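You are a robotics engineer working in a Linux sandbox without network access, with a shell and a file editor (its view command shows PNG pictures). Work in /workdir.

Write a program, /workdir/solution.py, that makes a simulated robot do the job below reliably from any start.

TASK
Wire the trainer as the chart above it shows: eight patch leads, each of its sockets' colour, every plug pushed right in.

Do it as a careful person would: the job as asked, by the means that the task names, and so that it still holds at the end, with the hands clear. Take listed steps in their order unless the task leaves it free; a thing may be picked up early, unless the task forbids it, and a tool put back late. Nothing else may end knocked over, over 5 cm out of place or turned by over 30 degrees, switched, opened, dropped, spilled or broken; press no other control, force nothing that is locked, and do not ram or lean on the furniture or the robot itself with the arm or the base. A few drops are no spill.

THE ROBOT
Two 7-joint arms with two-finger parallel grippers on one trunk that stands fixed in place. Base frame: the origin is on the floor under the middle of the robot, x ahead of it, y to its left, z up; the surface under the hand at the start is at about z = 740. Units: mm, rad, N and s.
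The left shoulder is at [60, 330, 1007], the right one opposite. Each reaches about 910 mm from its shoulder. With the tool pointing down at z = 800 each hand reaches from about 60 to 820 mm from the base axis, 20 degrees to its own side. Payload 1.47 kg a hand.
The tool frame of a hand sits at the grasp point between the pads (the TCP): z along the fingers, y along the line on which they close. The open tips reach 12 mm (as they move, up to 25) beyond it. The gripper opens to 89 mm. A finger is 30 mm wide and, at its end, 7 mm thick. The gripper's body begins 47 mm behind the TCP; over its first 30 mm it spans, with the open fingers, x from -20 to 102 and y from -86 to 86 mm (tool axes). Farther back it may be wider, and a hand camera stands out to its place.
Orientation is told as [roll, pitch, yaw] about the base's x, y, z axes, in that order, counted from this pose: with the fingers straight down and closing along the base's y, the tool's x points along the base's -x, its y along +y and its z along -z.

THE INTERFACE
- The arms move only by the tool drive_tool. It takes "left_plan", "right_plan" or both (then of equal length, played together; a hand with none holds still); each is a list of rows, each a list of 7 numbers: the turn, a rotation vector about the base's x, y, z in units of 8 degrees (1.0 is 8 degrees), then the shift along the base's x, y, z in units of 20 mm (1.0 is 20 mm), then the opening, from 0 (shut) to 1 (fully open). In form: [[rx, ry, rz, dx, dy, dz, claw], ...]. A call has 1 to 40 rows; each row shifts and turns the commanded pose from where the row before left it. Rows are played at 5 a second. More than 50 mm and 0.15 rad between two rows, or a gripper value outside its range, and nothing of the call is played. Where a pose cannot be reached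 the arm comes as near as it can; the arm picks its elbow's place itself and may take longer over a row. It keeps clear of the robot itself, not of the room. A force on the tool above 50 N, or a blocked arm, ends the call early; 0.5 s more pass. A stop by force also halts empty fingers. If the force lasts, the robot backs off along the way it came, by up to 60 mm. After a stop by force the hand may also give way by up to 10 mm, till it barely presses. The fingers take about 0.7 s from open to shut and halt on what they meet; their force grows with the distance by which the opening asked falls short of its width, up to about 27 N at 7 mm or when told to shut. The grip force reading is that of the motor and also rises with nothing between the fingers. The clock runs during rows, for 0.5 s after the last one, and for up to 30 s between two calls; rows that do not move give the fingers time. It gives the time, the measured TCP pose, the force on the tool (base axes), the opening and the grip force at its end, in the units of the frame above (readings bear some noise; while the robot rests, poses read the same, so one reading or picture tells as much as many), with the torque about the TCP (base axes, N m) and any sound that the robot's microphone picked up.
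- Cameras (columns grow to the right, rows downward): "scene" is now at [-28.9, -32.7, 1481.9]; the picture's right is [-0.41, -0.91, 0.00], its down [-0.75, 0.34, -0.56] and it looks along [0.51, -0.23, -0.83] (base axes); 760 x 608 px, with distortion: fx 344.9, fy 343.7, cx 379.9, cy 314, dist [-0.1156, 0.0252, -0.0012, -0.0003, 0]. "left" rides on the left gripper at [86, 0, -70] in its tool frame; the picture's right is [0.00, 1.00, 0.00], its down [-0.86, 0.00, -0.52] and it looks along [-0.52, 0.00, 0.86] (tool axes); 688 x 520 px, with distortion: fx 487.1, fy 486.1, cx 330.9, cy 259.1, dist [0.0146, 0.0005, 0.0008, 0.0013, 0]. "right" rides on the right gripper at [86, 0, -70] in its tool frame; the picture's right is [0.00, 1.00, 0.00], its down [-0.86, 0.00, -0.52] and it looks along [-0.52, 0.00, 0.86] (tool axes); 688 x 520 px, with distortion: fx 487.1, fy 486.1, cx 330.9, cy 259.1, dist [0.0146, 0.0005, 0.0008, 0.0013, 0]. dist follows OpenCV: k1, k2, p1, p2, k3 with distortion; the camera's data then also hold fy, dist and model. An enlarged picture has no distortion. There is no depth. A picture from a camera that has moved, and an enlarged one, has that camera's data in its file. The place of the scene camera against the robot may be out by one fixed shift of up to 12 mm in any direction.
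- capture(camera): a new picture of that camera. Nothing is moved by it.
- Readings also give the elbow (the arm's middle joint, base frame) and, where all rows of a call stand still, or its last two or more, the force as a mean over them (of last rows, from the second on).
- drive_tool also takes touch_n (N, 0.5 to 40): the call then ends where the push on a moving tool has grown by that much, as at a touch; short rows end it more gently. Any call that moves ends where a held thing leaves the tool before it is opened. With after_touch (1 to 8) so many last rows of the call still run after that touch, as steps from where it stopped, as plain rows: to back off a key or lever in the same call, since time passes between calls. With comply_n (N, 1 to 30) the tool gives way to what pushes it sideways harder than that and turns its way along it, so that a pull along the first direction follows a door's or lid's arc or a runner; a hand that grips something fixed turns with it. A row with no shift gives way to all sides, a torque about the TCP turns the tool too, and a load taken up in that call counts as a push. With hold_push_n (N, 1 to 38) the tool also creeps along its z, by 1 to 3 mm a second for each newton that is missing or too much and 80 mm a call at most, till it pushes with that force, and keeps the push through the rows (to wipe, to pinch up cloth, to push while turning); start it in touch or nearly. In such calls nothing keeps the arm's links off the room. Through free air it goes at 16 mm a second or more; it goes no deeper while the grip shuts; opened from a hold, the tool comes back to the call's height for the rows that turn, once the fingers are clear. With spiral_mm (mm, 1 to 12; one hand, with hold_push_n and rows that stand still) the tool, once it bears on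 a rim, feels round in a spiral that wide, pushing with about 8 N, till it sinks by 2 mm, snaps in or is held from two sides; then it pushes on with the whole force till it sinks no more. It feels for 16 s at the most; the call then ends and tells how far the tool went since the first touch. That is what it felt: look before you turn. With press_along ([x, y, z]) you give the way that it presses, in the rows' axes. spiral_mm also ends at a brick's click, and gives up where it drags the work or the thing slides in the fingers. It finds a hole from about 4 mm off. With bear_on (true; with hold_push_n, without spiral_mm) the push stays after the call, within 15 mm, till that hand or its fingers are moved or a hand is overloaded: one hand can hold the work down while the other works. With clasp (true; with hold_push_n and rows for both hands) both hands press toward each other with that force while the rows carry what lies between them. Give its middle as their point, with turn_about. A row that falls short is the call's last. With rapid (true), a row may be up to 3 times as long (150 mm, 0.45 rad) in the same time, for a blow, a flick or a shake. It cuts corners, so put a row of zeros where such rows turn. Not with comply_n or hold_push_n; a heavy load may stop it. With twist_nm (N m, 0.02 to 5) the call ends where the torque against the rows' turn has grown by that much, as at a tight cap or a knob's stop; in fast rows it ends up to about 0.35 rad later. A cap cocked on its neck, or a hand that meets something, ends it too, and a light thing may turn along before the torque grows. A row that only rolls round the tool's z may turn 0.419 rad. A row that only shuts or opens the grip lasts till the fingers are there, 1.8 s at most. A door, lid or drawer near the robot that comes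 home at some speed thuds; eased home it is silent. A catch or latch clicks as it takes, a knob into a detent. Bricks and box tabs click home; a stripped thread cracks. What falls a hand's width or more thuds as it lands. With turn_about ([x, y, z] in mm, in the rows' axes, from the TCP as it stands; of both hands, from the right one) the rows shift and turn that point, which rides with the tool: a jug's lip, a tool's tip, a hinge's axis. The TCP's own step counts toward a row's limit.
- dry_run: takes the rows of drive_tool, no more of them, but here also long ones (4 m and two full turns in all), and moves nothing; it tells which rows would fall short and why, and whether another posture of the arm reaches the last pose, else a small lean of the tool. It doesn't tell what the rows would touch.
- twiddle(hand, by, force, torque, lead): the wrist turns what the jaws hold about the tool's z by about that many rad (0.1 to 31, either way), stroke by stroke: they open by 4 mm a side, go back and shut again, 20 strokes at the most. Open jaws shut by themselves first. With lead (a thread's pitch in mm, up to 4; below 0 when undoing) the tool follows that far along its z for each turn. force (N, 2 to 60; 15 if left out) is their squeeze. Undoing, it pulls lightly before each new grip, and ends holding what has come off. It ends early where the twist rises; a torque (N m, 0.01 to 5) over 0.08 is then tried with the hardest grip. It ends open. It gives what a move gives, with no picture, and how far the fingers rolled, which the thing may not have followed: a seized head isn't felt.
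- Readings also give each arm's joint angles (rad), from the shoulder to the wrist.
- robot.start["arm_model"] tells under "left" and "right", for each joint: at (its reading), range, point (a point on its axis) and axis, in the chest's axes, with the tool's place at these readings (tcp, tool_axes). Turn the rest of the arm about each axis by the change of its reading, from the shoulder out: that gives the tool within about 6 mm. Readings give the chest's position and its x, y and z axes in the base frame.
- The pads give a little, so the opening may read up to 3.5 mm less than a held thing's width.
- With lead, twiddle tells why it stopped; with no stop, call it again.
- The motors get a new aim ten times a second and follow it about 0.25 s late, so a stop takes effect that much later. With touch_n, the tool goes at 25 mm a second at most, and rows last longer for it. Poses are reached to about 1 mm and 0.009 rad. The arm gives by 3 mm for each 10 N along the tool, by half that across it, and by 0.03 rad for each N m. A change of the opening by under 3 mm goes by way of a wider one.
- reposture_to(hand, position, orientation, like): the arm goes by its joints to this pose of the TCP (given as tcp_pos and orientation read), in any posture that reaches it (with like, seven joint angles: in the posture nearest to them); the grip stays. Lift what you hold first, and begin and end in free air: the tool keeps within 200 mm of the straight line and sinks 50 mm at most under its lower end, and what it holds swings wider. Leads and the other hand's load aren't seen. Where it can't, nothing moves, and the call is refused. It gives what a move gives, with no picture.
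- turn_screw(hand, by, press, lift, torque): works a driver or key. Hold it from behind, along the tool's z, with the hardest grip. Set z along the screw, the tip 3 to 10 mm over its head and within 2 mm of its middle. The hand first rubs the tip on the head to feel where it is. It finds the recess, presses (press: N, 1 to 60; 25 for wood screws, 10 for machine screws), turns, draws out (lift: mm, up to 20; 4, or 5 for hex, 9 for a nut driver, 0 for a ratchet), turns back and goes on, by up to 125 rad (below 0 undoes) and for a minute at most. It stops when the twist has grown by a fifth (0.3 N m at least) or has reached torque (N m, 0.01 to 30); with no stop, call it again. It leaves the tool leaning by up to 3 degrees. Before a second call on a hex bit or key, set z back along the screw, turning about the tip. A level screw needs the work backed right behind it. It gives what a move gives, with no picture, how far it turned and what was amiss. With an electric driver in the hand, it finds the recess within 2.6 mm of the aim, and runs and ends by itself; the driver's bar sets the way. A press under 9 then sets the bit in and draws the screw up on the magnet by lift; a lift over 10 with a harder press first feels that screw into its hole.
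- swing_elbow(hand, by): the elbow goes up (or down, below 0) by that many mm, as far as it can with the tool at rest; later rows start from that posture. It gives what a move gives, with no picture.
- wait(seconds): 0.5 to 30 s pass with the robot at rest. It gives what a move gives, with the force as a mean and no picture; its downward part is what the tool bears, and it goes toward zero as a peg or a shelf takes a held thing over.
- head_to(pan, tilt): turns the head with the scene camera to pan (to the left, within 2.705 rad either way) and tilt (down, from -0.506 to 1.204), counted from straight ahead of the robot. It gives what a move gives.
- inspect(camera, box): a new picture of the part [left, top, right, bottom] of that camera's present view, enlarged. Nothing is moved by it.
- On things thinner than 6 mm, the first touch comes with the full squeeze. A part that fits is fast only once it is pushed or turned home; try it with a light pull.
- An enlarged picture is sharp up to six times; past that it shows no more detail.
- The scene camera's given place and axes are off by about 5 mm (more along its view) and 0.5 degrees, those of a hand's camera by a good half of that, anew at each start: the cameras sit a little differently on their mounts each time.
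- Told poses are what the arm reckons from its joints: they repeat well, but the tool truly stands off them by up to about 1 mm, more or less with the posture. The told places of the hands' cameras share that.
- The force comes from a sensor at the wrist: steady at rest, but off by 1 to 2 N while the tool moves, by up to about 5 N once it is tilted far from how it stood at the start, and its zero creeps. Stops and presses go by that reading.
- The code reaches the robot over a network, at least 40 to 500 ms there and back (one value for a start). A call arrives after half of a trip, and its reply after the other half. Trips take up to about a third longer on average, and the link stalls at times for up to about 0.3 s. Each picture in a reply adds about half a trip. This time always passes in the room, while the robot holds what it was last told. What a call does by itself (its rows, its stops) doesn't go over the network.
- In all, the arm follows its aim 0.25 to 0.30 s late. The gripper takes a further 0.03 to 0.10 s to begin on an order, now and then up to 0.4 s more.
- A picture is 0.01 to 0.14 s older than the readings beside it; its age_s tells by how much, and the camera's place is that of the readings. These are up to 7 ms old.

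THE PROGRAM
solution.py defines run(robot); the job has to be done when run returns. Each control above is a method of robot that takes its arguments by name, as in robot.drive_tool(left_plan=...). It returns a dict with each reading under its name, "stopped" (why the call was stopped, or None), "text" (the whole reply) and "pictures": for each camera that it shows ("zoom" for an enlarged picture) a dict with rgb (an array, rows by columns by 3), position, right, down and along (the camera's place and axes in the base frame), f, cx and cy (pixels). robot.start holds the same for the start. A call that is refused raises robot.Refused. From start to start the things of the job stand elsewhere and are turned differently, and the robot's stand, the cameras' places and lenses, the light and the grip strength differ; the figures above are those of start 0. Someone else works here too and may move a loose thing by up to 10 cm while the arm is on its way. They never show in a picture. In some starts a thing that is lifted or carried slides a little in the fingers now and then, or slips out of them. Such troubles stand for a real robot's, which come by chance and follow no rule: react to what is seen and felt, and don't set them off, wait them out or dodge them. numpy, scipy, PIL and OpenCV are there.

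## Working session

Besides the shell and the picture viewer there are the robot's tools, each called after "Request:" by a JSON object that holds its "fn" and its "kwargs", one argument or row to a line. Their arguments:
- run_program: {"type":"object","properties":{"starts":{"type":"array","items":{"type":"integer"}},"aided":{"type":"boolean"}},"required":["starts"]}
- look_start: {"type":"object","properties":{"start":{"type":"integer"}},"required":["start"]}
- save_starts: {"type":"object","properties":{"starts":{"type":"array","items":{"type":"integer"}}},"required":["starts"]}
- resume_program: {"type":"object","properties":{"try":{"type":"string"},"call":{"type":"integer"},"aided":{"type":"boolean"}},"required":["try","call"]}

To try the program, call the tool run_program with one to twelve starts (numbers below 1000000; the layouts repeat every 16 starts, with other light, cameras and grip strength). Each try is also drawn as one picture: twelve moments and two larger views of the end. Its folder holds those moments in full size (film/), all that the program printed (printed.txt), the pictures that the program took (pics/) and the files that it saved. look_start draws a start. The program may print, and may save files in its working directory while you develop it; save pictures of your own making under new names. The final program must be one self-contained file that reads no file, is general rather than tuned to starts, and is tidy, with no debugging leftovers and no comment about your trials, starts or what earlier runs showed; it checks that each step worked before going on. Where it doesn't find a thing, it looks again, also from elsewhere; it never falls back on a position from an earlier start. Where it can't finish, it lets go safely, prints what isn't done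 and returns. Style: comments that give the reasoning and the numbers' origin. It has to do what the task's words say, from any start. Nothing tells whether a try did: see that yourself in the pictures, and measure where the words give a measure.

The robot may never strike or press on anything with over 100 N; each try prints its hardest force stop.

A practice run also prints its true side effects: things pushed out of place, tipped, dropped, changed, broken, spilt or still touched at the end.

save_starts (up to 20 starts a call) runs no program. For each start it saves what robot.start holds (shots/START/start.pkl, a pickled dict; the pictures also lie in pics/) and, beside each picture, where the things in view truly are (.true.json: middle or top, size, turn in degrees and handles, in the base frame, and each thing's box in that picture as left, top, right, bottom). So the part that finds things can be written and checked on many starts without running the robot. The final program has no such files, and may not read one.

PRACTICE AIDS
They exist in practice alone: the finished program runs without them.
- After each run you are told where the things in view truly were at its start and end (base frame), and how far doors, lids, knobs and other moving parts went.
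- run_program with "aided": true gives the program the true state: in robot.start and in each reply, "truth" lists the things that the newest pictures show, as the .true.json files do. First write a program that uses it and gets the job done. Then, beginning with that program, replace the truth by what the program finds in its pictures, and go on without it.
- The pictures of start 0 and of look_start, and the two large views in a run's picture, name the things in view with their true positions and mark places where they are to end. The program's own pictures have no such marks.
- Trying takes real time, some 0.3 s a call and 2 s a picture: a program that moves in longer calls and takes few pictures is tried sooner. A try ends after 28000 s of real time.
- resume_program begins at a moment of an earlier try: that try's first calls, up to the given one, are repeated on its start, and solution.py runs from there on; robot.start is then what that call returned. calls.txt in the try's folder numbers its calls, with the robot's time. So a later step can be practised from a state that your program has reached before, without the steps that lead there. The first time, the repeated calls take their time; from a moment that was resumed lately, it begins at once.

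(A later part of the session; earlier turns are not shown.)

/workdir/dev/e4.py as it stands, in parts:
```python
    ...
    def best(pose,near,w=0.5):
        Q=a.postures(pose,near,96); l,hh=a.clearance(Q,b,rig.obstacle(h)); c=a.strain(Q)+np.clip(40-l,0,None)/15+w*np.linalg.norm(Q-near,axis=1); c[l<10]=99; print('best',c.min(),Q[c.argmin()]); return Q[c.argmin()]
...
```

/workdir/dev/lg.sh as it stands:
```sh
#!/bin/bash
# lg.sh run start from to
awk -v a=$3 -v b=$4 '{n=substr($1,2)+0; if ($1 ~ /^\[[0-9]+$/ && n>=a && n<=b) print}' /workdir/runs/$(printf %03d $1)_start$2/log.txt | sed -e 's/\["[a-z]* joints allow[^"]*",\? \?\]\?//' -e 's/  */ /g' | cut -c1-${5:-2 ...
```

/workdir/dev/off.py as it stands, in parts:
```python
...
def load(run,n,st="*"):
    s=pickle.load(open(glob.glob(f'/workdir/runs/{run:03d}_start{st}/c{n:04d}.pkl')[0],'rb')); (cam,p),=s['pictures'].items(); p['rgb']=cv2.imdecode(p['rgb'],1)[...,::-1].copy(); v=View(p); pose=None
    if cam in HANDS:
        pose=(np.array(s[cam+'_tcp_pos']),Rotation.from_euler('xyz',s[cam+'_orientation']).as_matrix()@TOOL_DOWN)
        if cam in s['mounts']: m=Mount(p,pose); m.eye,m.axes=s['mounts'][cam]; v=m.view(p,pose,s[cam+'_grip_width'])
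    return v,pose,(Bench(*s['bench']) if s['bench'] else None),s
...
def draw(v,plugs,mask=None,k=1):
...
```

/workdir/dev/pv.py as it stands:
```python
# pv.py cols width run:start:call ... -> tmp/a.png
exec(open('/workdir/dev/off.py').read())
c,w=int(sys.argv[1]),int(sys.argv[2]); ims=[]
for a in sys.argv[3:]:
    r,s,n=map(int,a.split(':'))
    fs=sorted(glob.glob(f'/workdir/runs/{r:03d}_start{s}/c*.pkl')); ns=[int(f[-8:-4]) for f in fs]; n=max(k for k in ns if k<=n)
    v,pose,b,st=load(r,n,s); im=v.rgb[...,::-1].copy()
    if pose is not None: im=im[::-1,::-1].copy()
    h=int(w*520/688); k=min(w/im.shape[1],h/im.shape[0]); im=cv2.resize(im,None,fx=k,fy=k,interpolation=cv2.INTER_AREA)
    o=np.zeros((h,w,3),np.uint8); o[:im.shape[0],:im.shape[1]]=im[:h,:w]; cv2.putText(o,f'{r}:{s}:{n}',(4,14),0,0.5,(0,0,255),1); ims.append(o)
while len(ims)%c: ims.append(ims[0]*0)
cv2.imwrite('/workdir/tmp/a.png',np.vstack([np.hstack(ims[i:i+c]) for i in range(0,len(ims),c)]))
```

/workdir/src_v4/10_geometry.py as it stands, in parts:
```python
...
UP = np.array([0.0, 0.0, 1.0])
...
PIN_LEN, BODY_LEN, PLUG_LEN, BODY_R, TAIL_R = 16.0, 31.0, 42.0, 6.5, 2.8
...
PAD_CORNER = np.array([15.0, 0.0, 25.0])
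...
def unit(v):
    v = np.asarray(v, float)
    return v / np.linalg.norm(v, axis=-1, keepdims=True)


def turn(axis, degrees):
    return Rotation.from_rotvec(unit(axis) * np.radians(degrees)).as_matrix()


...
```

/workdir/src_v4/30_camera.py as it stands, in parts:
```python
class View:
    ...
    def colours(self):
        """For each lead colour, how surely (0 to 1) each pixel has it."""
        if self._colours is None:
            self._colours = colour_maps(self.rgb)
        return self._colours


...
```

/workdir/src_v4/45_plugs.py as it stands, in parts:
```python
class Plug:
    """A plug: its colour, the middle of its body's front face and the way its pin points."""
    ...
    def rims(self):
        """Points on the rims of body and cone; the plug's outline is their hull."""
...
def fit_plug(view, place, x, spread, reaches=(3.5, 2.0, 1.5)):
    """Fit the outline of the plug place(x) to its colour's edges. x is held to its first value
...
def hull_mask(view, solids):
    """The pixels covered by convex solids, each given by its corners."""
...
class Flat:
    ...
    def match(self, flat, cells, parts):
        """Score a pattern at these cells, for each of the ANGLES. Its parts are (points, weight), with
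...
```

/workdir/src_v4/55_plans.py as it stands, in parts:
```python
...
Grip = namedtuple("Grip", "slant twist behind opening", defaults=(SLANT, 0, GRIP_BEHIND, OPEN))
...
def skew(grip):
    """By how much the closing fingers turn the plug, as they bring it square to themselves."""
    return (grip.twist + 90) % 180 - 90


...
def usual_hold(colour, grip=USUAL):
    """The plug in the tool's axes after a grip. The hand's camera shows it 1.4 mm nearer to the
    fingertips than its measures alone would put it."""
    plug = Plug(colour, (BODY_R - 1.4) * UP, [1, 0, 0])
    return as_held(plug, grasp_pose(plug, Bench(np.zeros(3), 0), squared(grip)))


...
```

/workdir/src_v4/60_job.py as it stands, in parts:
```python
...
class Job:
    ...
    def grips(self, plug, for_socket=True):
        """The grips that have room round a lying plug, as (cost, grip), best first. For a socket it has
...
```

View /workdir/tmp/a.png

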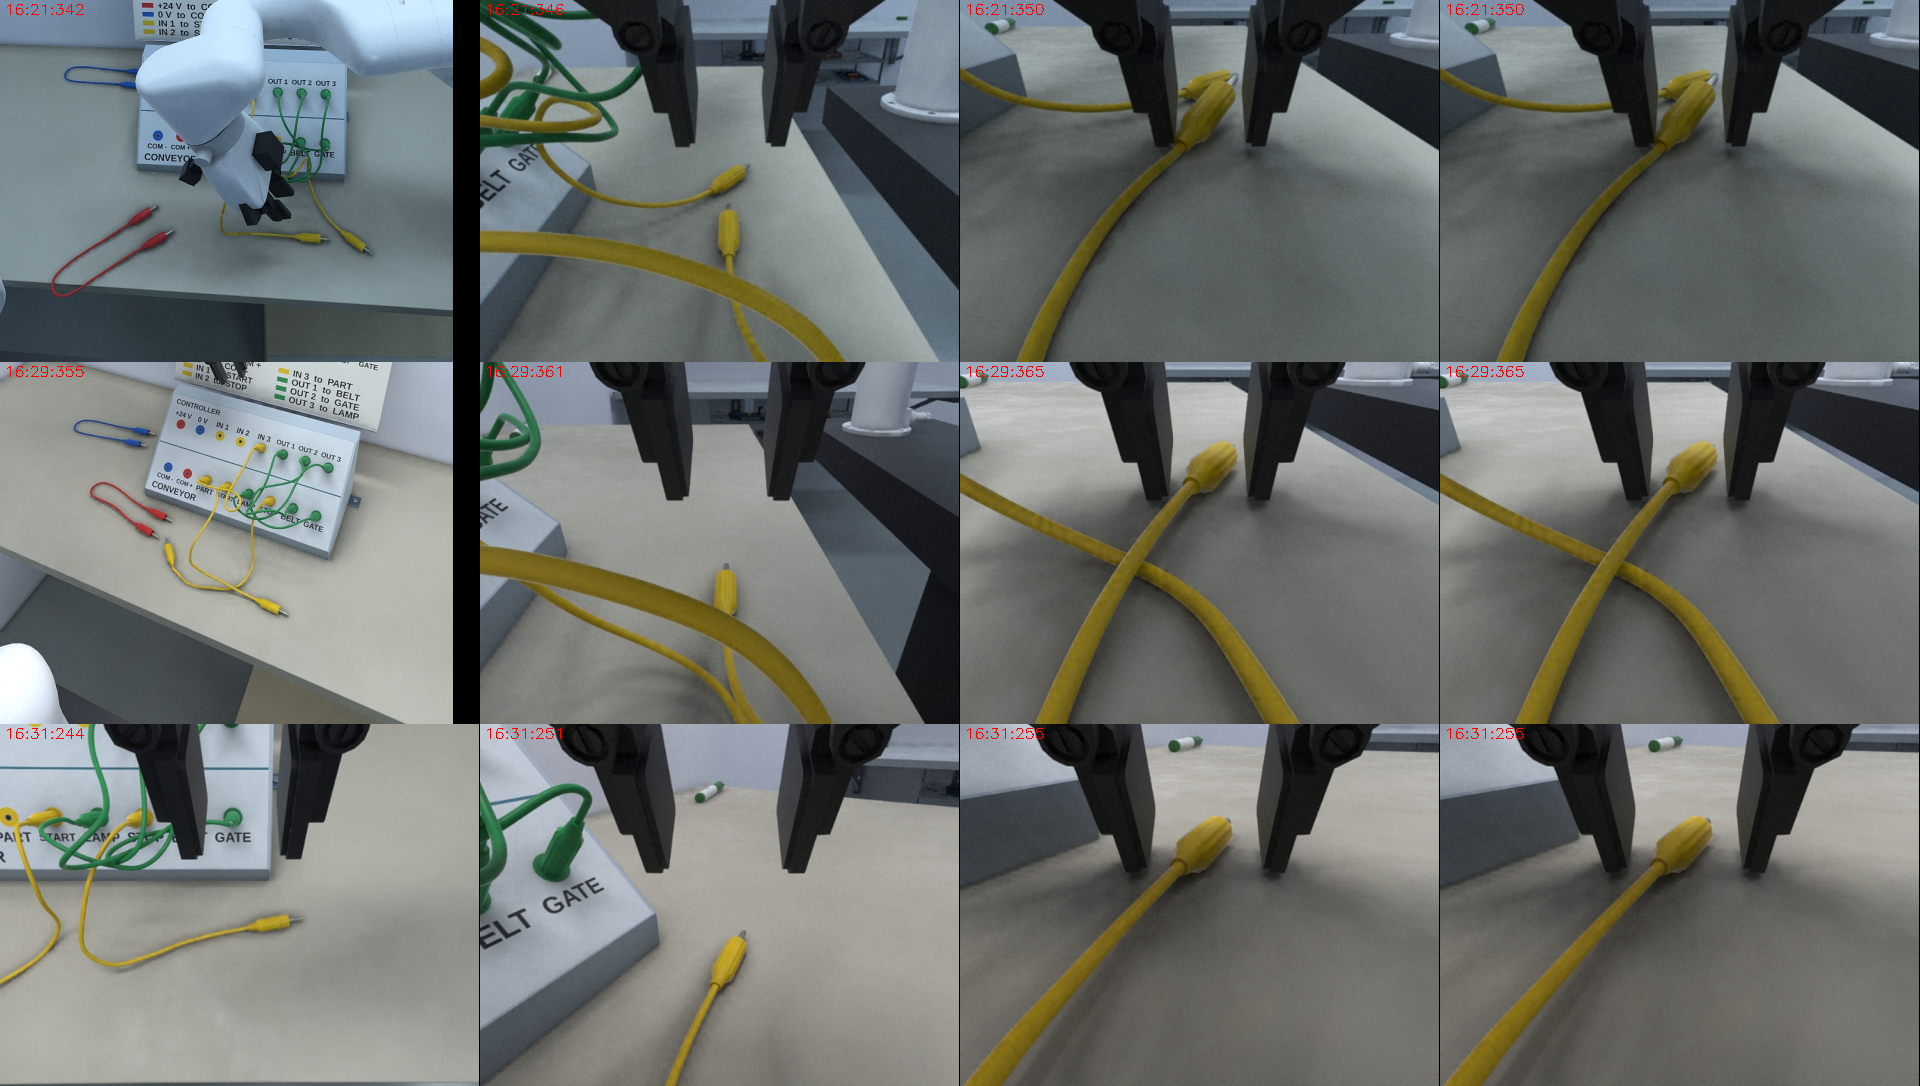

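```bash
cd /workdir; cat > dev/grips.py <<'EOF'
# grips.py run : for each take, fit the plug in the picture just before the grip
exec(open('/workdir/dev/off.py').read())
import re
def takes(run):
    for d in sorted(glob.glob(f'/workdir/runs/{run:03d}_start*')):
        st=int(d.split('start')[1]); L=open(d+'/log.txt').read().splitlines()
        for i,l in enumerate(L):
            m=re.match(r'\[(\d+) .*?\] take (\w+) (\w+) .*Grip\(slant=(.*?), twist=(.*?), behind=(.*?), opening=(.*?)\)',l)
            if not m: continue
            try: g=Grip(*[float(x) for x in m.groups()[3:]])
            except: continue
            n=None; out='ok'; w=None; kind=None; grp=[]
            for k in L[:i][::-1]:
                if '=== lead' in k: kind='B' if 'None' in k else 'T'; lead=k.split('lead')[1].split(); break
            if 'move plug' in L[i-1]: kind='M'
            for k in L[i+1:]:
                if '] touch [' in k and n is None: n=int(k.split()[0][1:])+1; dz=float(k.split('[')[2].strip(' ]').split()[2])
                if n and w is None and k.startswith(f'[{n+1} ') and ' w ' in k: w=float(k.split(' w ')[1].split()[0])
                if 'gripped' in k: grp.append(k.split('gripped')[1].strip())
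                if 'SETBACK' in k: out=k.split('SETBACK')[1].strip()[:45]; break
                if '] shot' in k: break
            if n and os.path.exists(f'{d}/c{n:04d}.pkl') and w is not None: yield dict(st=st,n=n,hand=m[2],colour=m[3],grip=g,out=out,w=w,kind=kind,dz=dz,lead=lead,grp=grp)
def between(v,pose,b,colour,g):
    base=usual_hold(colour,g); pin=turn(UP,-skew(g))@(pose[1]@base.pin); pin=unit(pin*[1,1,0])
    tip=pose[0]+PAD_CORNER[2]*pose[1][:,2]; c=tip.copy(); c[2]=b.origin[2]+BODY_R
    side=np.cross(UP,pin)
    def place(x):
        p=turn(UP,x[2])@pin; return Plug(colour,c+x[0]*pin+x[1]*side+g.behind*p,p)
    ch=v.colours()[colour]; best=None
    for x in itertools.product(range(-12,25,3),range(-9,10,3),(-24,-12,0,12,24)):
        m=hull_mask(v,[place(x).rims()])>0; s=(ch[m]-0.5).sum()
        if best is None or s>best[0]: best=(s,x)
    return fit_plug(v,place,best[1],[6,4,15],(2,1.5,1))
if __name__=='__main__':
    run=int(sys.argv[1]); R=[]
    for t in takes(run):
        if t['kind']=='M': continue
        v,pose,b,s=load(run,t['n'],t['st']); x,p=between(v,pose,b,t['colour'],t['grip']); t['x']=x; t['ol']=p.outline; R.append(t)
    pickle.dump([{**t,'grip':tuple(t['grip'])} for t in R],open(f'/workdir/tmp/grips{run}.pkl','wb'))
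EOF
time python dev/grips.py 16; python - <<'EOF'
import pickle,numpy as np
R=pickle.load(open('/workdir/tmp/grips16.pkl','rb'))
for k in 'BT':
    ok=[t for t in R if t['kind']==k and t['out']=='ok']
    X=np.array([t['x'] for t in ok]); print(k,len(ok),np.percentile(X,[2,10,25,50,75,90,98],axis=0).round(1).T, 'twists',sum(t['grip'][1]!=0 for t in ok))
for t in R:
    if t['out']!='ok': print(t['st'],t['n'],t['kind'],t['lead'][:2],'tw',t['grip'][1],t['x'].round(1),round(t['ol'],2),'dz',t['dz'],'w',t['w'],t['out'][:38],[g.split('(')[0][6:]+g.split('rear')[1].split('(')[0] for g in t['grp']])
EOF
```

```text
B 96 [[-9.2 -6.4 -5.  -3.2 -2.1 -1.   0.8]
 [-1.  -0.5 -0.2  0.1  0.5  0.8  1.1]
 [-1.1 -0.3  0.   0.2  0.5  0.7  1.8]] twists 10
T 87 [[-7.4 -6.3 -4.3 -2.6 -0.6  0.9  7.5]
 [-2.4 -0.6 -0.2  0.   0.3  0.6  1.3]
 [-5.2 -1.2 -0.7 -0.2  0.9  1.7  3.1]] twists 6
16 183 T ['7', '12'] tw 35.0 [-1.5 -0.5  1.7] 0.68 dz -1.6 w 12.8 the pin didn't go into socket 7 []
16 291 T ['7', '12'] tw 0.0 [-9.6 -0.3  1.3] 0.38 dz 0.45 w 12.8 the free green plug couldn't be taken  []
16 327 T ['7', '12'] tw 35.0 [25.7 11.9 23.8] 0.21 dz -1.3 w 12.8 the pin didn't go into socket 7 ['0.4  4.2 ', '1.5  2.4 ']
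16 650 B ['1', '8'] tw 35.0 [-4.  -0.3  1.9] 0.69 dz -1.0 w 12.1 the left hand was stopped: stopped in  []
17 153 B ['6', '15'] tw 0.0 [-0.8  0.7  0. ] 0.62 dz 0.94 w 11.8 the pin didn't go into socket 15 ['-0.8  6.7 ', '0.6  6.7 ']
17 416 T ['4', '10'] tw 0.0 [-2.9 -2.5  2.7] 0.46 dz 0.44 w 12.6 the yellow plug didn't snap into socke ['-2.8  -1.3 ']
17 446 T ['4', '10'] tw 0.0 [-0.3  1.   0.5] 0.66 dz 0.69 w 12.9 the right hand was stopped: stopped in []
18 213 B ['6', '15'] tw -18.0 [-3.1  2.   0.3] 0.38 dz -1.87 w 12.4 the green plug slipped out of the fing ['0.7  2.2 ']
18 242 B ['6', '15'] tw 0.0 [4.1 2.8 2.5] 0.29 dz -0.87 w 13.1 the right hand was stopped: stopped in []
18 257 B ['6', '15'] tw 0.0 [-5.6  0.8 -0.4] 0.38 dz -1.27 w 12.0 the right hand was stopped: stopped in []
18 275 B ['6', '15'] tw 0.0 [-6.5 -0.3 -0.2] 0.2 dz -0.97 w 12.0 the left hand fell short of its pose []
18 633 T ['4', '10'] tw -18.0 [  6.6  -2.8 -14. ] 0.42 dz -1.47 w 12.0 the pin didn't go into socket 4 ['-0.1  4.0 ', '-1.1  -2.7 ']
19 147 B ['6', '15'] tw -18.0 [-6.7  1.2 -1.2] 0.24 dz -2.61 w 2.3 the fingers didn't close on the green  []
19 161 B ['6', '15'] tw -35.0 [-6.1  2.   0.5] 0.5 dz -2.71 w 2.3 the fingers didn't close on the green  []
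19 367 T ['2', '11'] tw -18.0 [-6.2  1.  -1.3] 0.21 dz -1.41 w 12.9 the yellow plug slipped out of the fin ['1.1  1.5 ']
21 337 T ['2', '11'] tw 0.0 [15.2  5.2 -8.8] 0.59 dz 2.96 w 0.0 the fingers didn't close on the yellow []
21 350 T ['2', '11'] tw 0.0 [ 10.9   2.3 -13.8] 0.56 dz 2.06 w 0.0 the fingers didn't close on the yellow []
21 363 T ['2', '11'] tw 0.0 [3.9 0.1 0.5] 0.44 dz -0.24 w 11.9 the right hand was stopped: stopped in []
21 387 T ['2', '11'] tw 18.0 [-2.6 -0.3  1.2] 0.5 dz -0.64 w 12.4 the yellow plug slipped out of the fin []
23 265 T ['3', '13'] tw 18.0 [7.8 8.2 1.3] 0.64 dz 2.54 w 0.0 the fingers didn't close on the yellow []
23 288 T ['3', '13'] tw 0.0 [ -4.3   5.8 -13.2] 0.32 dz 0.24 w 2.9 the fingers didn't close on the yellow []
23 362 T ['2', '11'] tw 0.0 [17.7  2.8 -8.9] 0.65 dz 3.54 w 0.0 the fingers didn't close on the yellow []
23 376 T ['2', '11'] tw 0.0 [  7.1   0.4 -22.1] 0.51 dz 0.04 w 2.3 the fingers didn't close on the yellow []
23 389 T ['2', '11'] tw 0.0 [ 0.3 -0.2  5.4] 0.46 dz 0.14 w 11.9 the right hand was stopped: stopped in []
25 192 T ['7', '12'] tw 0.0 [16.9 -4.1 11. ] 0.55 dz 3.85 w 0.0 the fingers didn't close on the green  []
25 205 T ['7', '12'] tw 0.0 [ 0.5 -0.7 17.2] 0.62 dz 0.65 w 12.3 the pin didn't go into socket 7 ['1.1  2.3 ', '1.2  2.2 ']
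25 315 T ['3', '13'] tw 35.0 [-2.9 -2.   1.7] 0.68 dz -1.75 w 12.7 the yellow plug slipped out of the fin []
25 412 T ['4', '10'] tw 0.0 [  9.6   4.9 -13.1] 0.62 dz 3.45 w 0.0 the fingers didn't close on the yellow []
26 95 B ['5', '14'] tw 0.0 [-0.1  0.2  0.5] 0.52 dz 1.15 w 12.0 the green plug didn't snap into socket ['0.1  1.7 ']
26 173 T ['5', '14'] tw 0.0 [-9.4 -0.  -2.9] 0.36 dz 1.05 w 12.0 the green plug didn't snap into socket ['-0.9  0.4 ']
26 373 T ['3', '13'] tw 18.0 [-0.5  6.3  6.1] 0.75 dz 0.25 w 2.3 the fingers didn't close on the yellow []
28 521 T ['2', '11'] tw -35.0 [6.6 1.2 4.9] 0.51 dz -2.6 w 12.5 the yellow plug slipped out of the fin ['-1.2  5.4 ']
28 756 T ['1', '8'] tw 35.0 [-2.  -2.1  2. ] 0.26 dz -2.2 w 2.0 the fingers didn't close on the blue l []
28 770 T ['1', '8'] tw 18.0 [-2.1 -0.7  1.6] 0.31 dz -1.4 w 12.5 the right hand was stopped: stopped in ['1.4  1.9 ']
29 226 T ['7', '12'] tw 35.0 [-1.2 -0.4  0.6] 0.72 dz 1.83 w 12.0 the left hand was stopped: stopped in  []
29 365 T ['2', '11'] tw 0.0 [  5.8  -0.6 -16.5] 0.66 dz 0.78 w 2.3 the fingers didn't close on the yellow []
29 404 T ['3', '13'] tw 18.0 [0.6 0.1 1.1] 0.66 dz 0.18 w 12.3 the pin didn't go into socket 3 ['-1.5  2.1 ', '-1.9  1.8 ']
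30 194 T ['7', '12'] tw 0.0 [ 6.  -3.7 10.3] 0.3 dz 0.28 w 2.2 the fingers didn't close on the green  []
30 212 T ['7', '12'] tw 0.0 [23.6 -7.3  5.6] 0.48 dz 3.18 w 0.0 the fingers didn't close on the green  []
30 231 T ['7', '12'] tw 0.0 [14.8 -2.1 13.6] 0.66 dz 3.28 w 0.0 the fingers didn't close on the green  []
30 244 T ['7', '12'] tw 0.0 [-1.7 -0.3  1.2] 0.28 dz 0.38 w 11.8 the left hand was stopped: stopped in  []
30 262 T ['7', '12'] tw 0.0 [20.2 -3.3 10.8] 0.38 dz 0.48 w 2.2 the fingers didn't close on the green  []
30 275 T ['7', '12'] tw 0.0 [11.7 -4.5 11.7] 0.41 dz 0.38 w 2.2 the fingers didn't close on the green  []
30 289 T ['7', '12'] tw -18.0 [-4.2 -0.  -2.3] 0.45 dz -0.12 w 12.6 the left hand was stopped: stopped in  []
30 314 T ['7', '12'] tw 0.0 [  3.9 -10.4 -27.6] 0.16 dz 1.08 w 11.8 the right hand was stopped: stopped in []
30 401 T ['7', '12'] tw 0.0 [  4.2   0.8 -11.7] 0.39 dz 0.88 w 11.8 the right arm was stopped: stopped (ri []
30 418 T ['7', '12'] tw 0.0 [25.3  5.   1.8] 0.36 dz 3.78 w 0.0 the fingers didn't close on the green  []
30 432 T ['7', '12'] tw 18.0 [  3.5  -0.9 -18.8] 0.6 dz 0.58 w 9.6 the fingers didn't close on the green  []
30 453 T ['7', '12'] tw 0.0 [-3.1 -5.2 -1.3] 0.38 dz 0.28 w 11.8 the left hand can't be turned with the []
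30 551 B ['0', '9'] tw 18.0 [-1.1 -0.7  1.1] 0.74 dz -0.02 w 12.6 the left hand was stopped: stopped in  []
31 255 T ['3', '13'] tw 18.0 [-1.3  1.1  0.7] 0.76 dz 0.41 w 2.9 the fingers didn't close on the yellow []
real	1m5.631s
user	1m4.568s
sys	0m1.559s
```

```bash
cd /workdir; cat > tmp/g2.py <<'EOF'
__name__='x'; exec(open('/workdir/dev/grips.py').read())
R=pickle.load(open('/workdir/tmp/grips16.pkl','rb'))
sel=[t for t in R if t['out']=='ok' and t['grip'][1]==0][::28][:6]+[t for t in R if t['out']=='ok' and t['grip'][1]!=0][::2][:6]+[t for t in R if (t['st'],t['n']) in ((16,183),(18,213),(19,147),(19,367),(25,315),(31,255),(17,153),(17,416),(26,95),(26,173),(28,756),(30,551))]
ims=[]
for t in sel:
    v,pose,b,s=load(16,t['n'],t['st']); g=Grip(*t['grip'])
    base=usual_hold(t['colour'],g); pin=unit(turn(UP,-skew(g))@(pose[1]@base.pin)*[1,1,0]); c=pose[0]+25*pose[1][:,2]; c[2]=b.origin[2]+BODY_R
    im=draw(v,[Plug(t['colour'],c+g.behind*pin,pin)])[::-1,::-1][40:280,200:520].copy(); im=np.clip(im*1.4,0,255).astype(np.uint8)
    cv2.putText(im,'%d:%d tw%d w%.1f %s'%(t['st'],t['n'],g.twist,t['w'],t['out'][4:26]),(2,232),0,0.45,(0,0,255),1); ims.append(im)
cv2.imwrite('/workdir/tmp/a.png',np.vstack([np.hstack(ims[i:i+6]) for i in range(0,24,6)]))
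EOF
python tmp/g2.py
```

```text
(no output)
```

View /workdir/tmp/a.png

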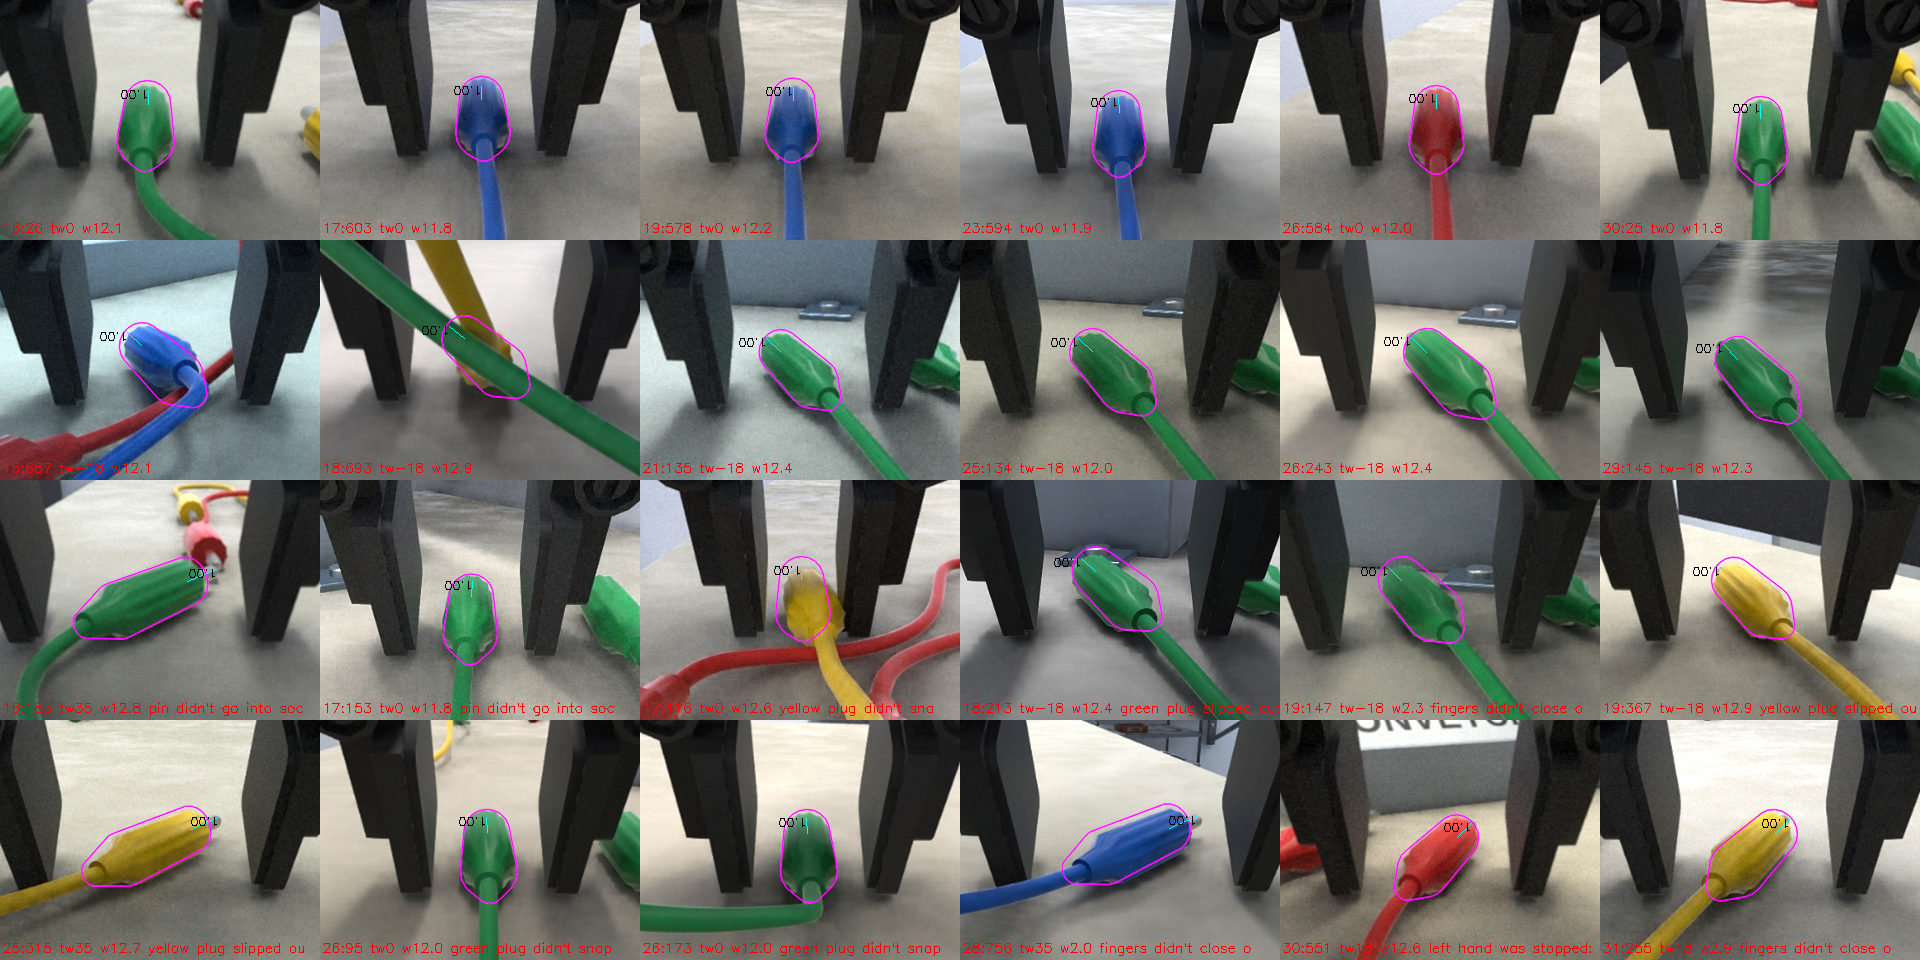

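```bash
cd /workdir; f(){ dev/lg.sh 16 $1 $2 $3 200 | grep -E "gripped|rings|probe|push|SETBACK|heard" | sed -e 's/q \[[^]]*\]//' -e 's/stopped in row.*TOUCH/T/' -e 's/ [0-9]*s [0-9]*r\]//' | cut -c1-130; }; echo 17; f 17 153 198; echo 26; f 26 95 133;  echo 26b; f 26 173 207; echo 17b; f 17 416 429; echo 17c; f 17 454 492
```

```text
17
[161 rings [6, 7, 15] bench [0.96 4.47 0.08] hole [ 0.01 -0. 0.01]
[163 rings [6, 7, 15] bench [0.74 4.16 0.04] hole [-0.01 0.09 -0.01]
[165 gripped front -0.8 (20) rear 6.7 (0.085)
[165 rings [6, 7, 15] bench [ 1.03 4.41 -0.14] hole [-0.01 0.08 -0.01]
[167 probe (0, 0) from [-8.95 0.5 0.12] to [-0.37 0.55 0.11] F [-1.56 -0.02 -0.14]
[170 probe (1.8, 0) from [-4.52 1.74 0.09] to [-0.23 1.9 0.25] F [-0.99 0.1 -0.02]
[173 probe (-1.8, 0) from [-4.16 -1.42 0.58] to [-0.04 -1.78 -0.3 ] F [-0.99 0.32 -0.49]
[176 probe (0, 1.8) from [-4.34 -0.39 1.62] to [ 0.04 -0.22 2.18] F [-1.41 0.12 0.12]
[179 probe (0, -1.8) from [-4.37 0.5 -1.48] to [-0.18 -0.28 -1.62] F [-0.64 0.16 -0.24]
[182 gripped front 0.6 (28) rear 6.7 (0.073)
[182 rings [6, 7, 15] bench [1.04 4.68 0.32] hole [-0.02 0.15 -0.02]
[184 probe (0, 0) from [-8.75 0.17 0.23] to [ 0.47 -0.05 0.23] F [-0.71 0.15 -0.31]
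[187 probe (2.2, 2.2) from [-3.67 2.76 2.49] to [0.7 2.21 2.58] F [-1.27 0.27 -0.19]
[190 probe (-2.2, -2.2) from [-3.97 -2.31 -1.89] to [ 0.69 -1.43 -1.95] F [-1.98 -0.2 0.03]
[193 probe (2.2, -2.2) from [-2.98 2.1 -2.23] to [ 0.89 2.11 -2.01] F [-0.85 0.07 -0.16]
[196 probe (-2.2, 2.2) from [-3.68 -2.39 1.37] to [ 0.99 -2.34 2.17] F [-0.57 0.27 -0.19]
[197 SETBACK the pin didn't go into socket 15
[198 SETBACK the right hand fell short of its pose
26
[105 gripped front 0.1 (85) rear 1.7 (0.158)
[105 rings [4, 5, 6, 7, 14] bench [ 0.26 -0.28 1.9 ] hole [ 0.05 -0.16 0.05]
[107 probe (0, 0) from [-9.02 0.02 0.35] to [ 8.53 -0.55 -0.62] F [-3.04 -2.23 -1.11]
[109 push False [12.04 -0.43 -0.12] F [-0.28 -4.46 -1.08]
[114 push False [13.04 -1. -0.46] F [-0.42 -4.92 0.3 ]
[119 push False [14.04 -0.44 -0.58] F [ 0.43 -4.53 1.38]
[124 push False [14.56 -0.97 -0.62] F [ 0.36 -4.64 1.32]
[129 push False [15.42 -0.65 -0.37] F [ 0.57 -3.77 1.1 ]
[132 SETBACK the green plug didn't snap into socket 14
26b
[179 gripped front -0.9 (97) rear 0.4 (0.105)
[179 rings [2, 3, 4, 7, 11] bench [ 0.51 -0.21 1.7 ] hole [0. 0. 0.]
[181 probe (0, 0) from [-8.97 -0.57 0.36] to [ 7.47 -0.63 0.17] F [-3.39 -0.66 0.03]
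[183 push False [15.29 -0.06 0.27] F [-0.49 -2.17 3.09]
[188 push False [18.23 -1.43 0.49] F [-0.92 -3.33 1.85]
[193 push False [19.44 -1.89 0.32] F [-1.77 -3.16 1.31]
[198 push False [18.83 -1.45 0.41] F [-1.13 -3.14 1.77]
[203 push False [19.34 -1.72 0.11] F [-2.47 -2.97 1.51]
[206 SETBACK the green plug didn't snap into socket 5
17b
[422 gripped front -2.8 (95) rear -1.3 (0.059)
[422 rings [1, 2] bench [ 1.85 2.21 -1.18] hole [0. 0. 0.]
[424 rings [1, 2, 4] bench [ 0.9 1.8 -0.04] hole [-0.09 -0.1 -0.09]
[426 probe (0, 0) from [-9.22 0.12 -0.26] to [9.71 0.57 0.21] F [ 0.71 -1.7 -0.8 ]
[428 push False [22.13 -1.22 0.3 ] F [-2.26 -3.2 0.52]
[428 SETBACK the yellow plug didn't snap into socket 4
17c
[469 gripped front 1.1 (67) rear 0.4 (0.069)
[469 rings [1, 2] bench [ 1.66 4.46 -0.88] hole [0. 0. 0.]
[471 rings [1, 2, 4] bench [ 1.19 3.59 -0.36] hole [-0.05 -0.02 -0.05]
[473 probe (0, 0) from [-9.23 -0.06 0.26] to [7.73 0.14 0.91] F [-5.66 0.42 0.39]
[475 push False [16.26 -1.02 1.11] F [-3.47 -1.55 1.73]
[479 push False [16.94 -1.66 0.95] F [-0.43 -1.37 1.85]
[483 push False [20.19 -1.73 1.13] F [-2.26 -1.77 0.64]
[487 drive_tool right 2.9s 9.0r [529.4 -21.3 891.1] F [-2. 1.5 0.9] w 11.8  T 'heard: snap']
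[487 push True [20.03 -2.48 1.13] F [-2.05 -1.47 0.83]
```

```bash
cd /workdir; python dev/pv.py 4 480 16:17:165 16:17:183 16:17:200 16:17:233 16:26:104 16:26:120 16:26:137 16:26:164 16:26:180 16:26:198 16:17:423 16:17:433 16:17:478 16:17:491 16:17:492 16:17:700
```

```text
(no output)
```

View /workdir/tmp/a.png

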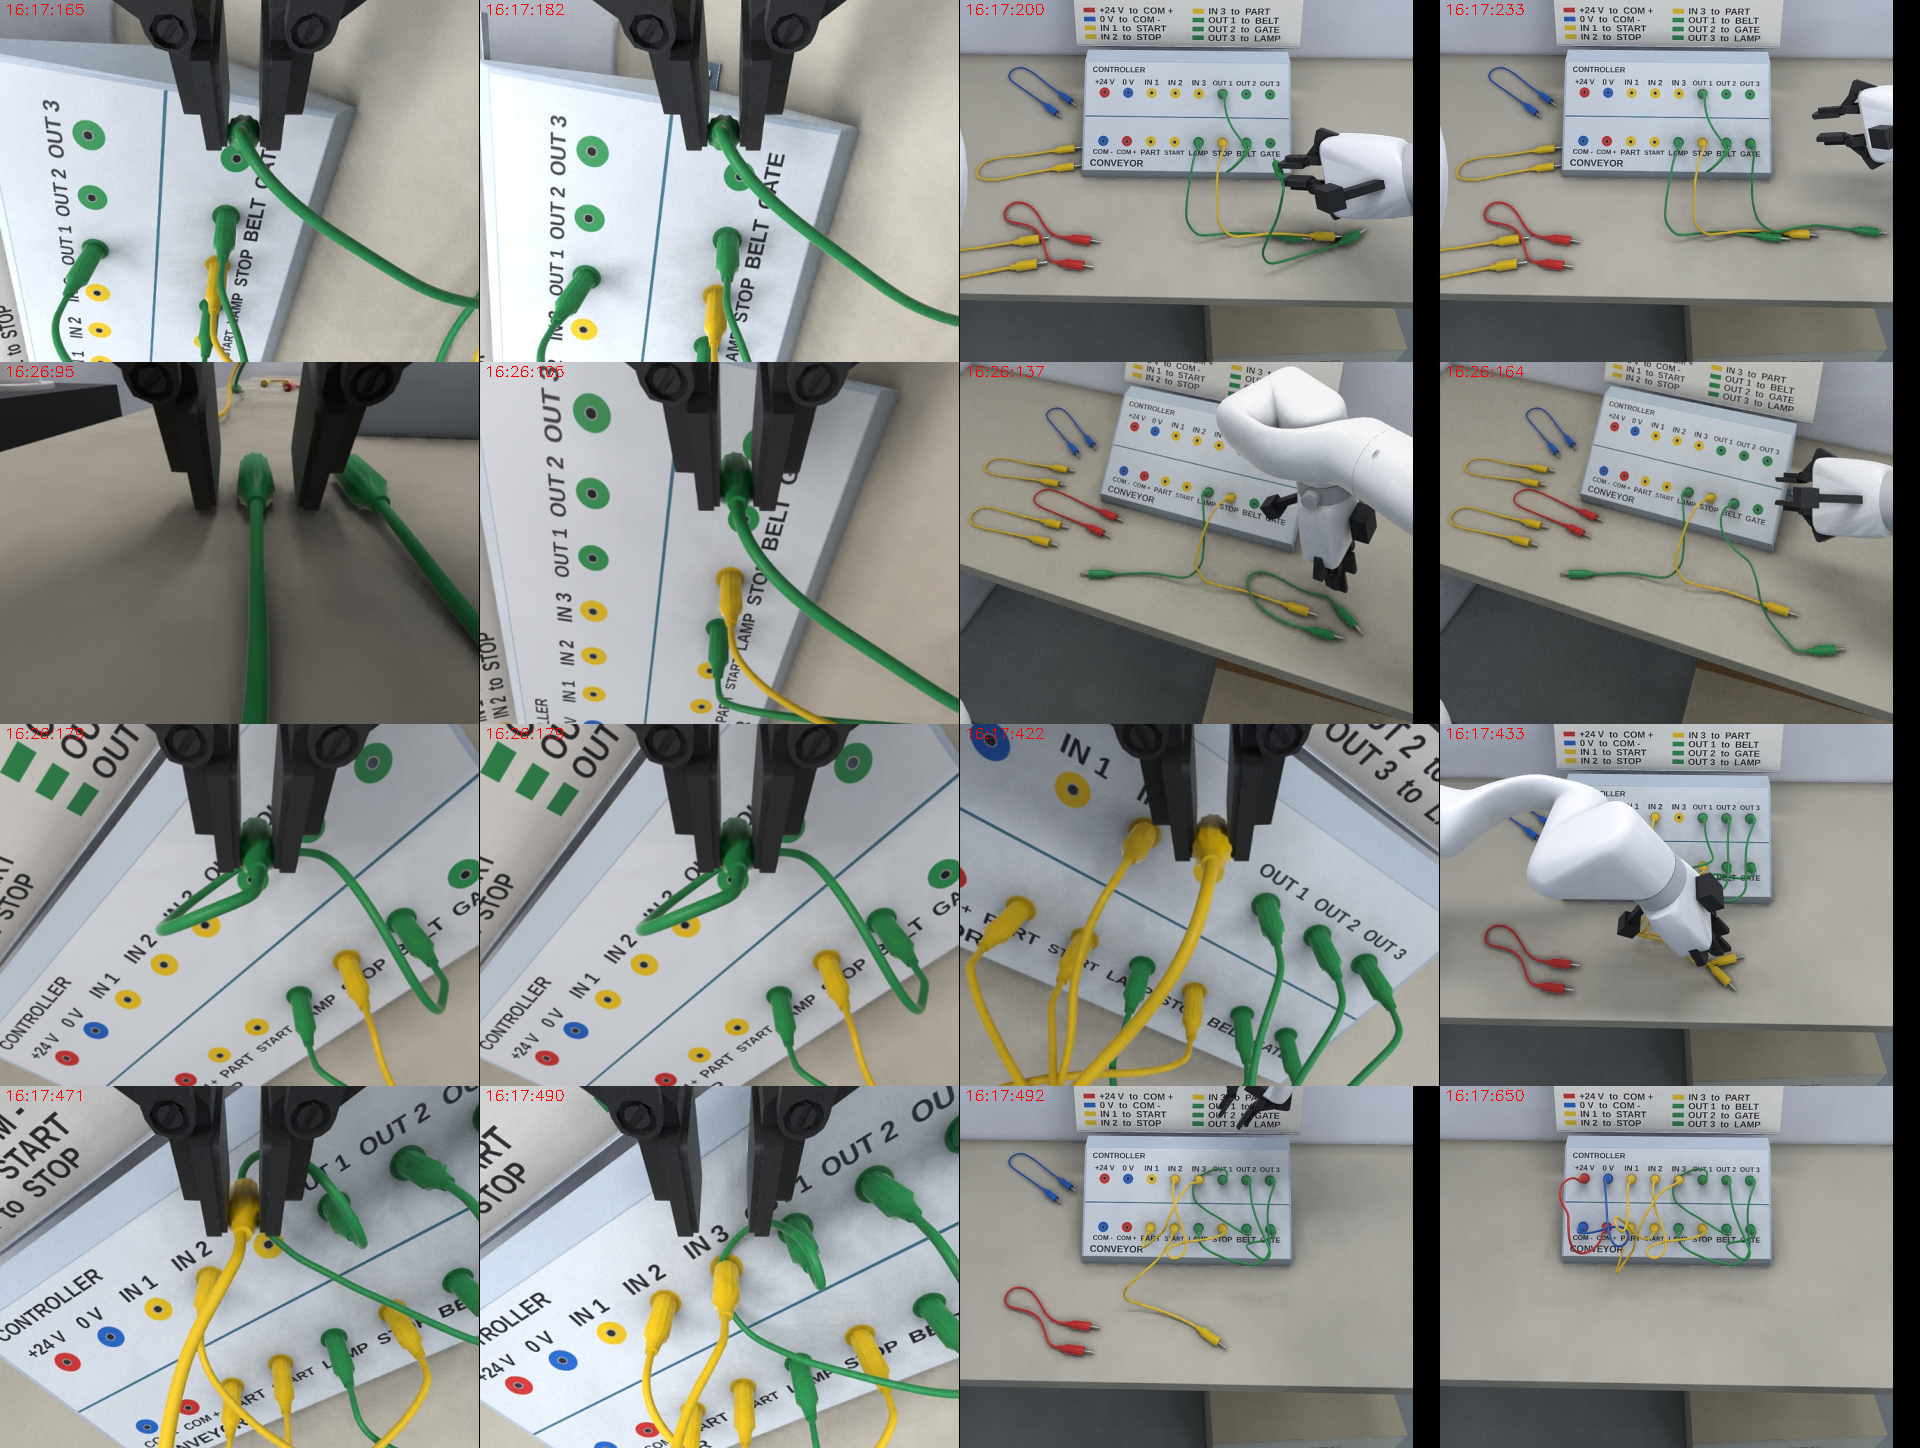

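```bash
cd /workdir; cat > dev/pushes.py <<'EOF'
import glob,re,sys,numpy as np
run=int(sys.argv[1])
num=lambda s:np.array([float(x) for x in s.split()])
for d in sorted(glob.glob(f'/workdir/runs/{run:03d}_start*')):
    L=open(d+'/log.txt').read().splitlines(); out=[]; cur=None
    for l in L:
        if '=== lead' in l:
            if cur: out.append(cur)
            cur=None
        if '] probe' in l:
            cur=cur or [0,0,None,None,[]]; cur[0]+=1; v=re.findall(r'\[([-\d. ]+)\]',l)[-3:]; cur[2]=num(v[2])
        if '] push' in l: cur[1]+=1; v=re.findall(r'\[([-\d. ]+)\]',l)[-2:]; cur[4].append(num(v[0])[0]); cur[3]=num(v[1])
    if cur: out.append(cur)
    print(d[-2:],' '.join('%s%s'%('' if c[0]==1 else 'h%d'%c[0],'/'.join('%.0f'%x for x in c[4])) for c in out))
EOF
python dev/pushes.py 16; dev/lg.sh 16 26 104 116 220 | sed -e 's/q \[[^]]*\]//' -e 's/stopped in row.*TOUCH/T/' -e 's/ [0-9]*s [0-9]*r\]//' | cut -c1-130
```

```text
16 19 19 18 18 19 19 h10 h10 19 10/13/19 18 h417 15 17 12/19 16 16 16
17 17 17 17 20 h10 20/20 16 17 18 18 17 22 16/17/20/20 17 17 20/23/23/23/23 16 16
18 16 20 10/14/16/20 19  10/14/20/18 19 19 19 19 h10 20/22/21/21/22 18 20 21/21/21/21/21 22/22/22/22/23 18
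19 8/14 7/14 16 h211 14 14 13 19 14 16 19 h3 16 17 16 16
21 16 16 15 17 10/15 14 16 17 16 18 h3 16 16 18 20 17
23 17 13/20/18 13/18 18 17 16 18 18 18 17 18 17 18 18 18
25 16 17 16 16 18 15 h10 17 15 16 16 18 17 16 16 16
26 17 13/18 12/13/14/15/15 15 15/18/19/19/19 17 11/13/18 20 17/19/19 18 18 18 18 17 18 18 18 18
28 12/17 15 16 18 13/19 17 18 16 17 16 h5 17 18  15
29 17 13/18 19 18 9/16 17 15 17 18 18 17 h10 17 18 18 17 18
30 15 17 17 17 18 18 13/18 19 15 16 18 17 17 14/19 18
31 18 17 17 19 20 20/16 21/17 18 15 18 18 17 20 h417 17 18
[104 drive_tool right 1.6s 3.3r [537.3 92.2 864. ] F [-0.6 2.4 -0.1] w 12.0  
[105 gripped front 0.1 (85) rear 1.7 (0.158)
[105 rings [4, 5, 6, 7, 14] bench [ 0.26 -0.28 1.9 ] hole [ 0.05 -0.16 0.05]
[106 drive_tool right 1.9s 3.3r [537.7 132.9 844.6] F [-0.5 2.7 -0.1] w 12.0  
[107 drive_tool right 2.7s 6.2r [549.5 133.2 831.5] F [-3.2 2. 1.1] w 12.0  
[107 probe (0, 0) from [-9.02 0.02 0.35] to [ 8.53 -0.55 -0.62] F [-3.04 -2.23 -1.11]
[108 drive_tool right 2.5s 4.9r [551.9 136.9 828.9] F [-15.2 -1.4 11.8] w 12.0  
[109 drive_tool right 1.5s 2.8r [552.2 133.4 829.4] F [-1.5 4.2 -1.1] w 12.0  
[109 push False [12.04 -0.43 -0.12] F [-0.28 -4.46 -1.08]
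[110 drive_tool right 1.1s 1.7r [552.4 133. 829.6] F [-0.6 2.6 0.1] w 17.2  
[111 drive_tool right 0.9s 1.6r [552.3 133.1 829.6] F [-0.7 2.8 0. ] w 17.2  
[112 drive_tool right 1.2s 1.4r [552.3 133.1 829.7] F [-0.4 2.8 0.2] w 12.0  
[113 drive_tool right 2.5s 4.8r [553. 136.8 827.3] F [-15.7 -2.1 13.4] w 12.0  
[114 drive_tool right 1.5s 2.4r [552.7 133.8 828.4] F [-0.7 4.9 -0.1] w 12.0  
[114 push False [13.04 -1. -0.46] F [-0.42 -4.92 0.3 ]
[115 drive_tool right 1.1s 1.7r [553.1 132.7 828.3] F [-0.5 2.3 0.2] w 17.2  
[116 drive_tool right 0.9s 0.8r [553.3 132.6 829.6] F [-0.8 2.6 0.1] w 17.2  
```

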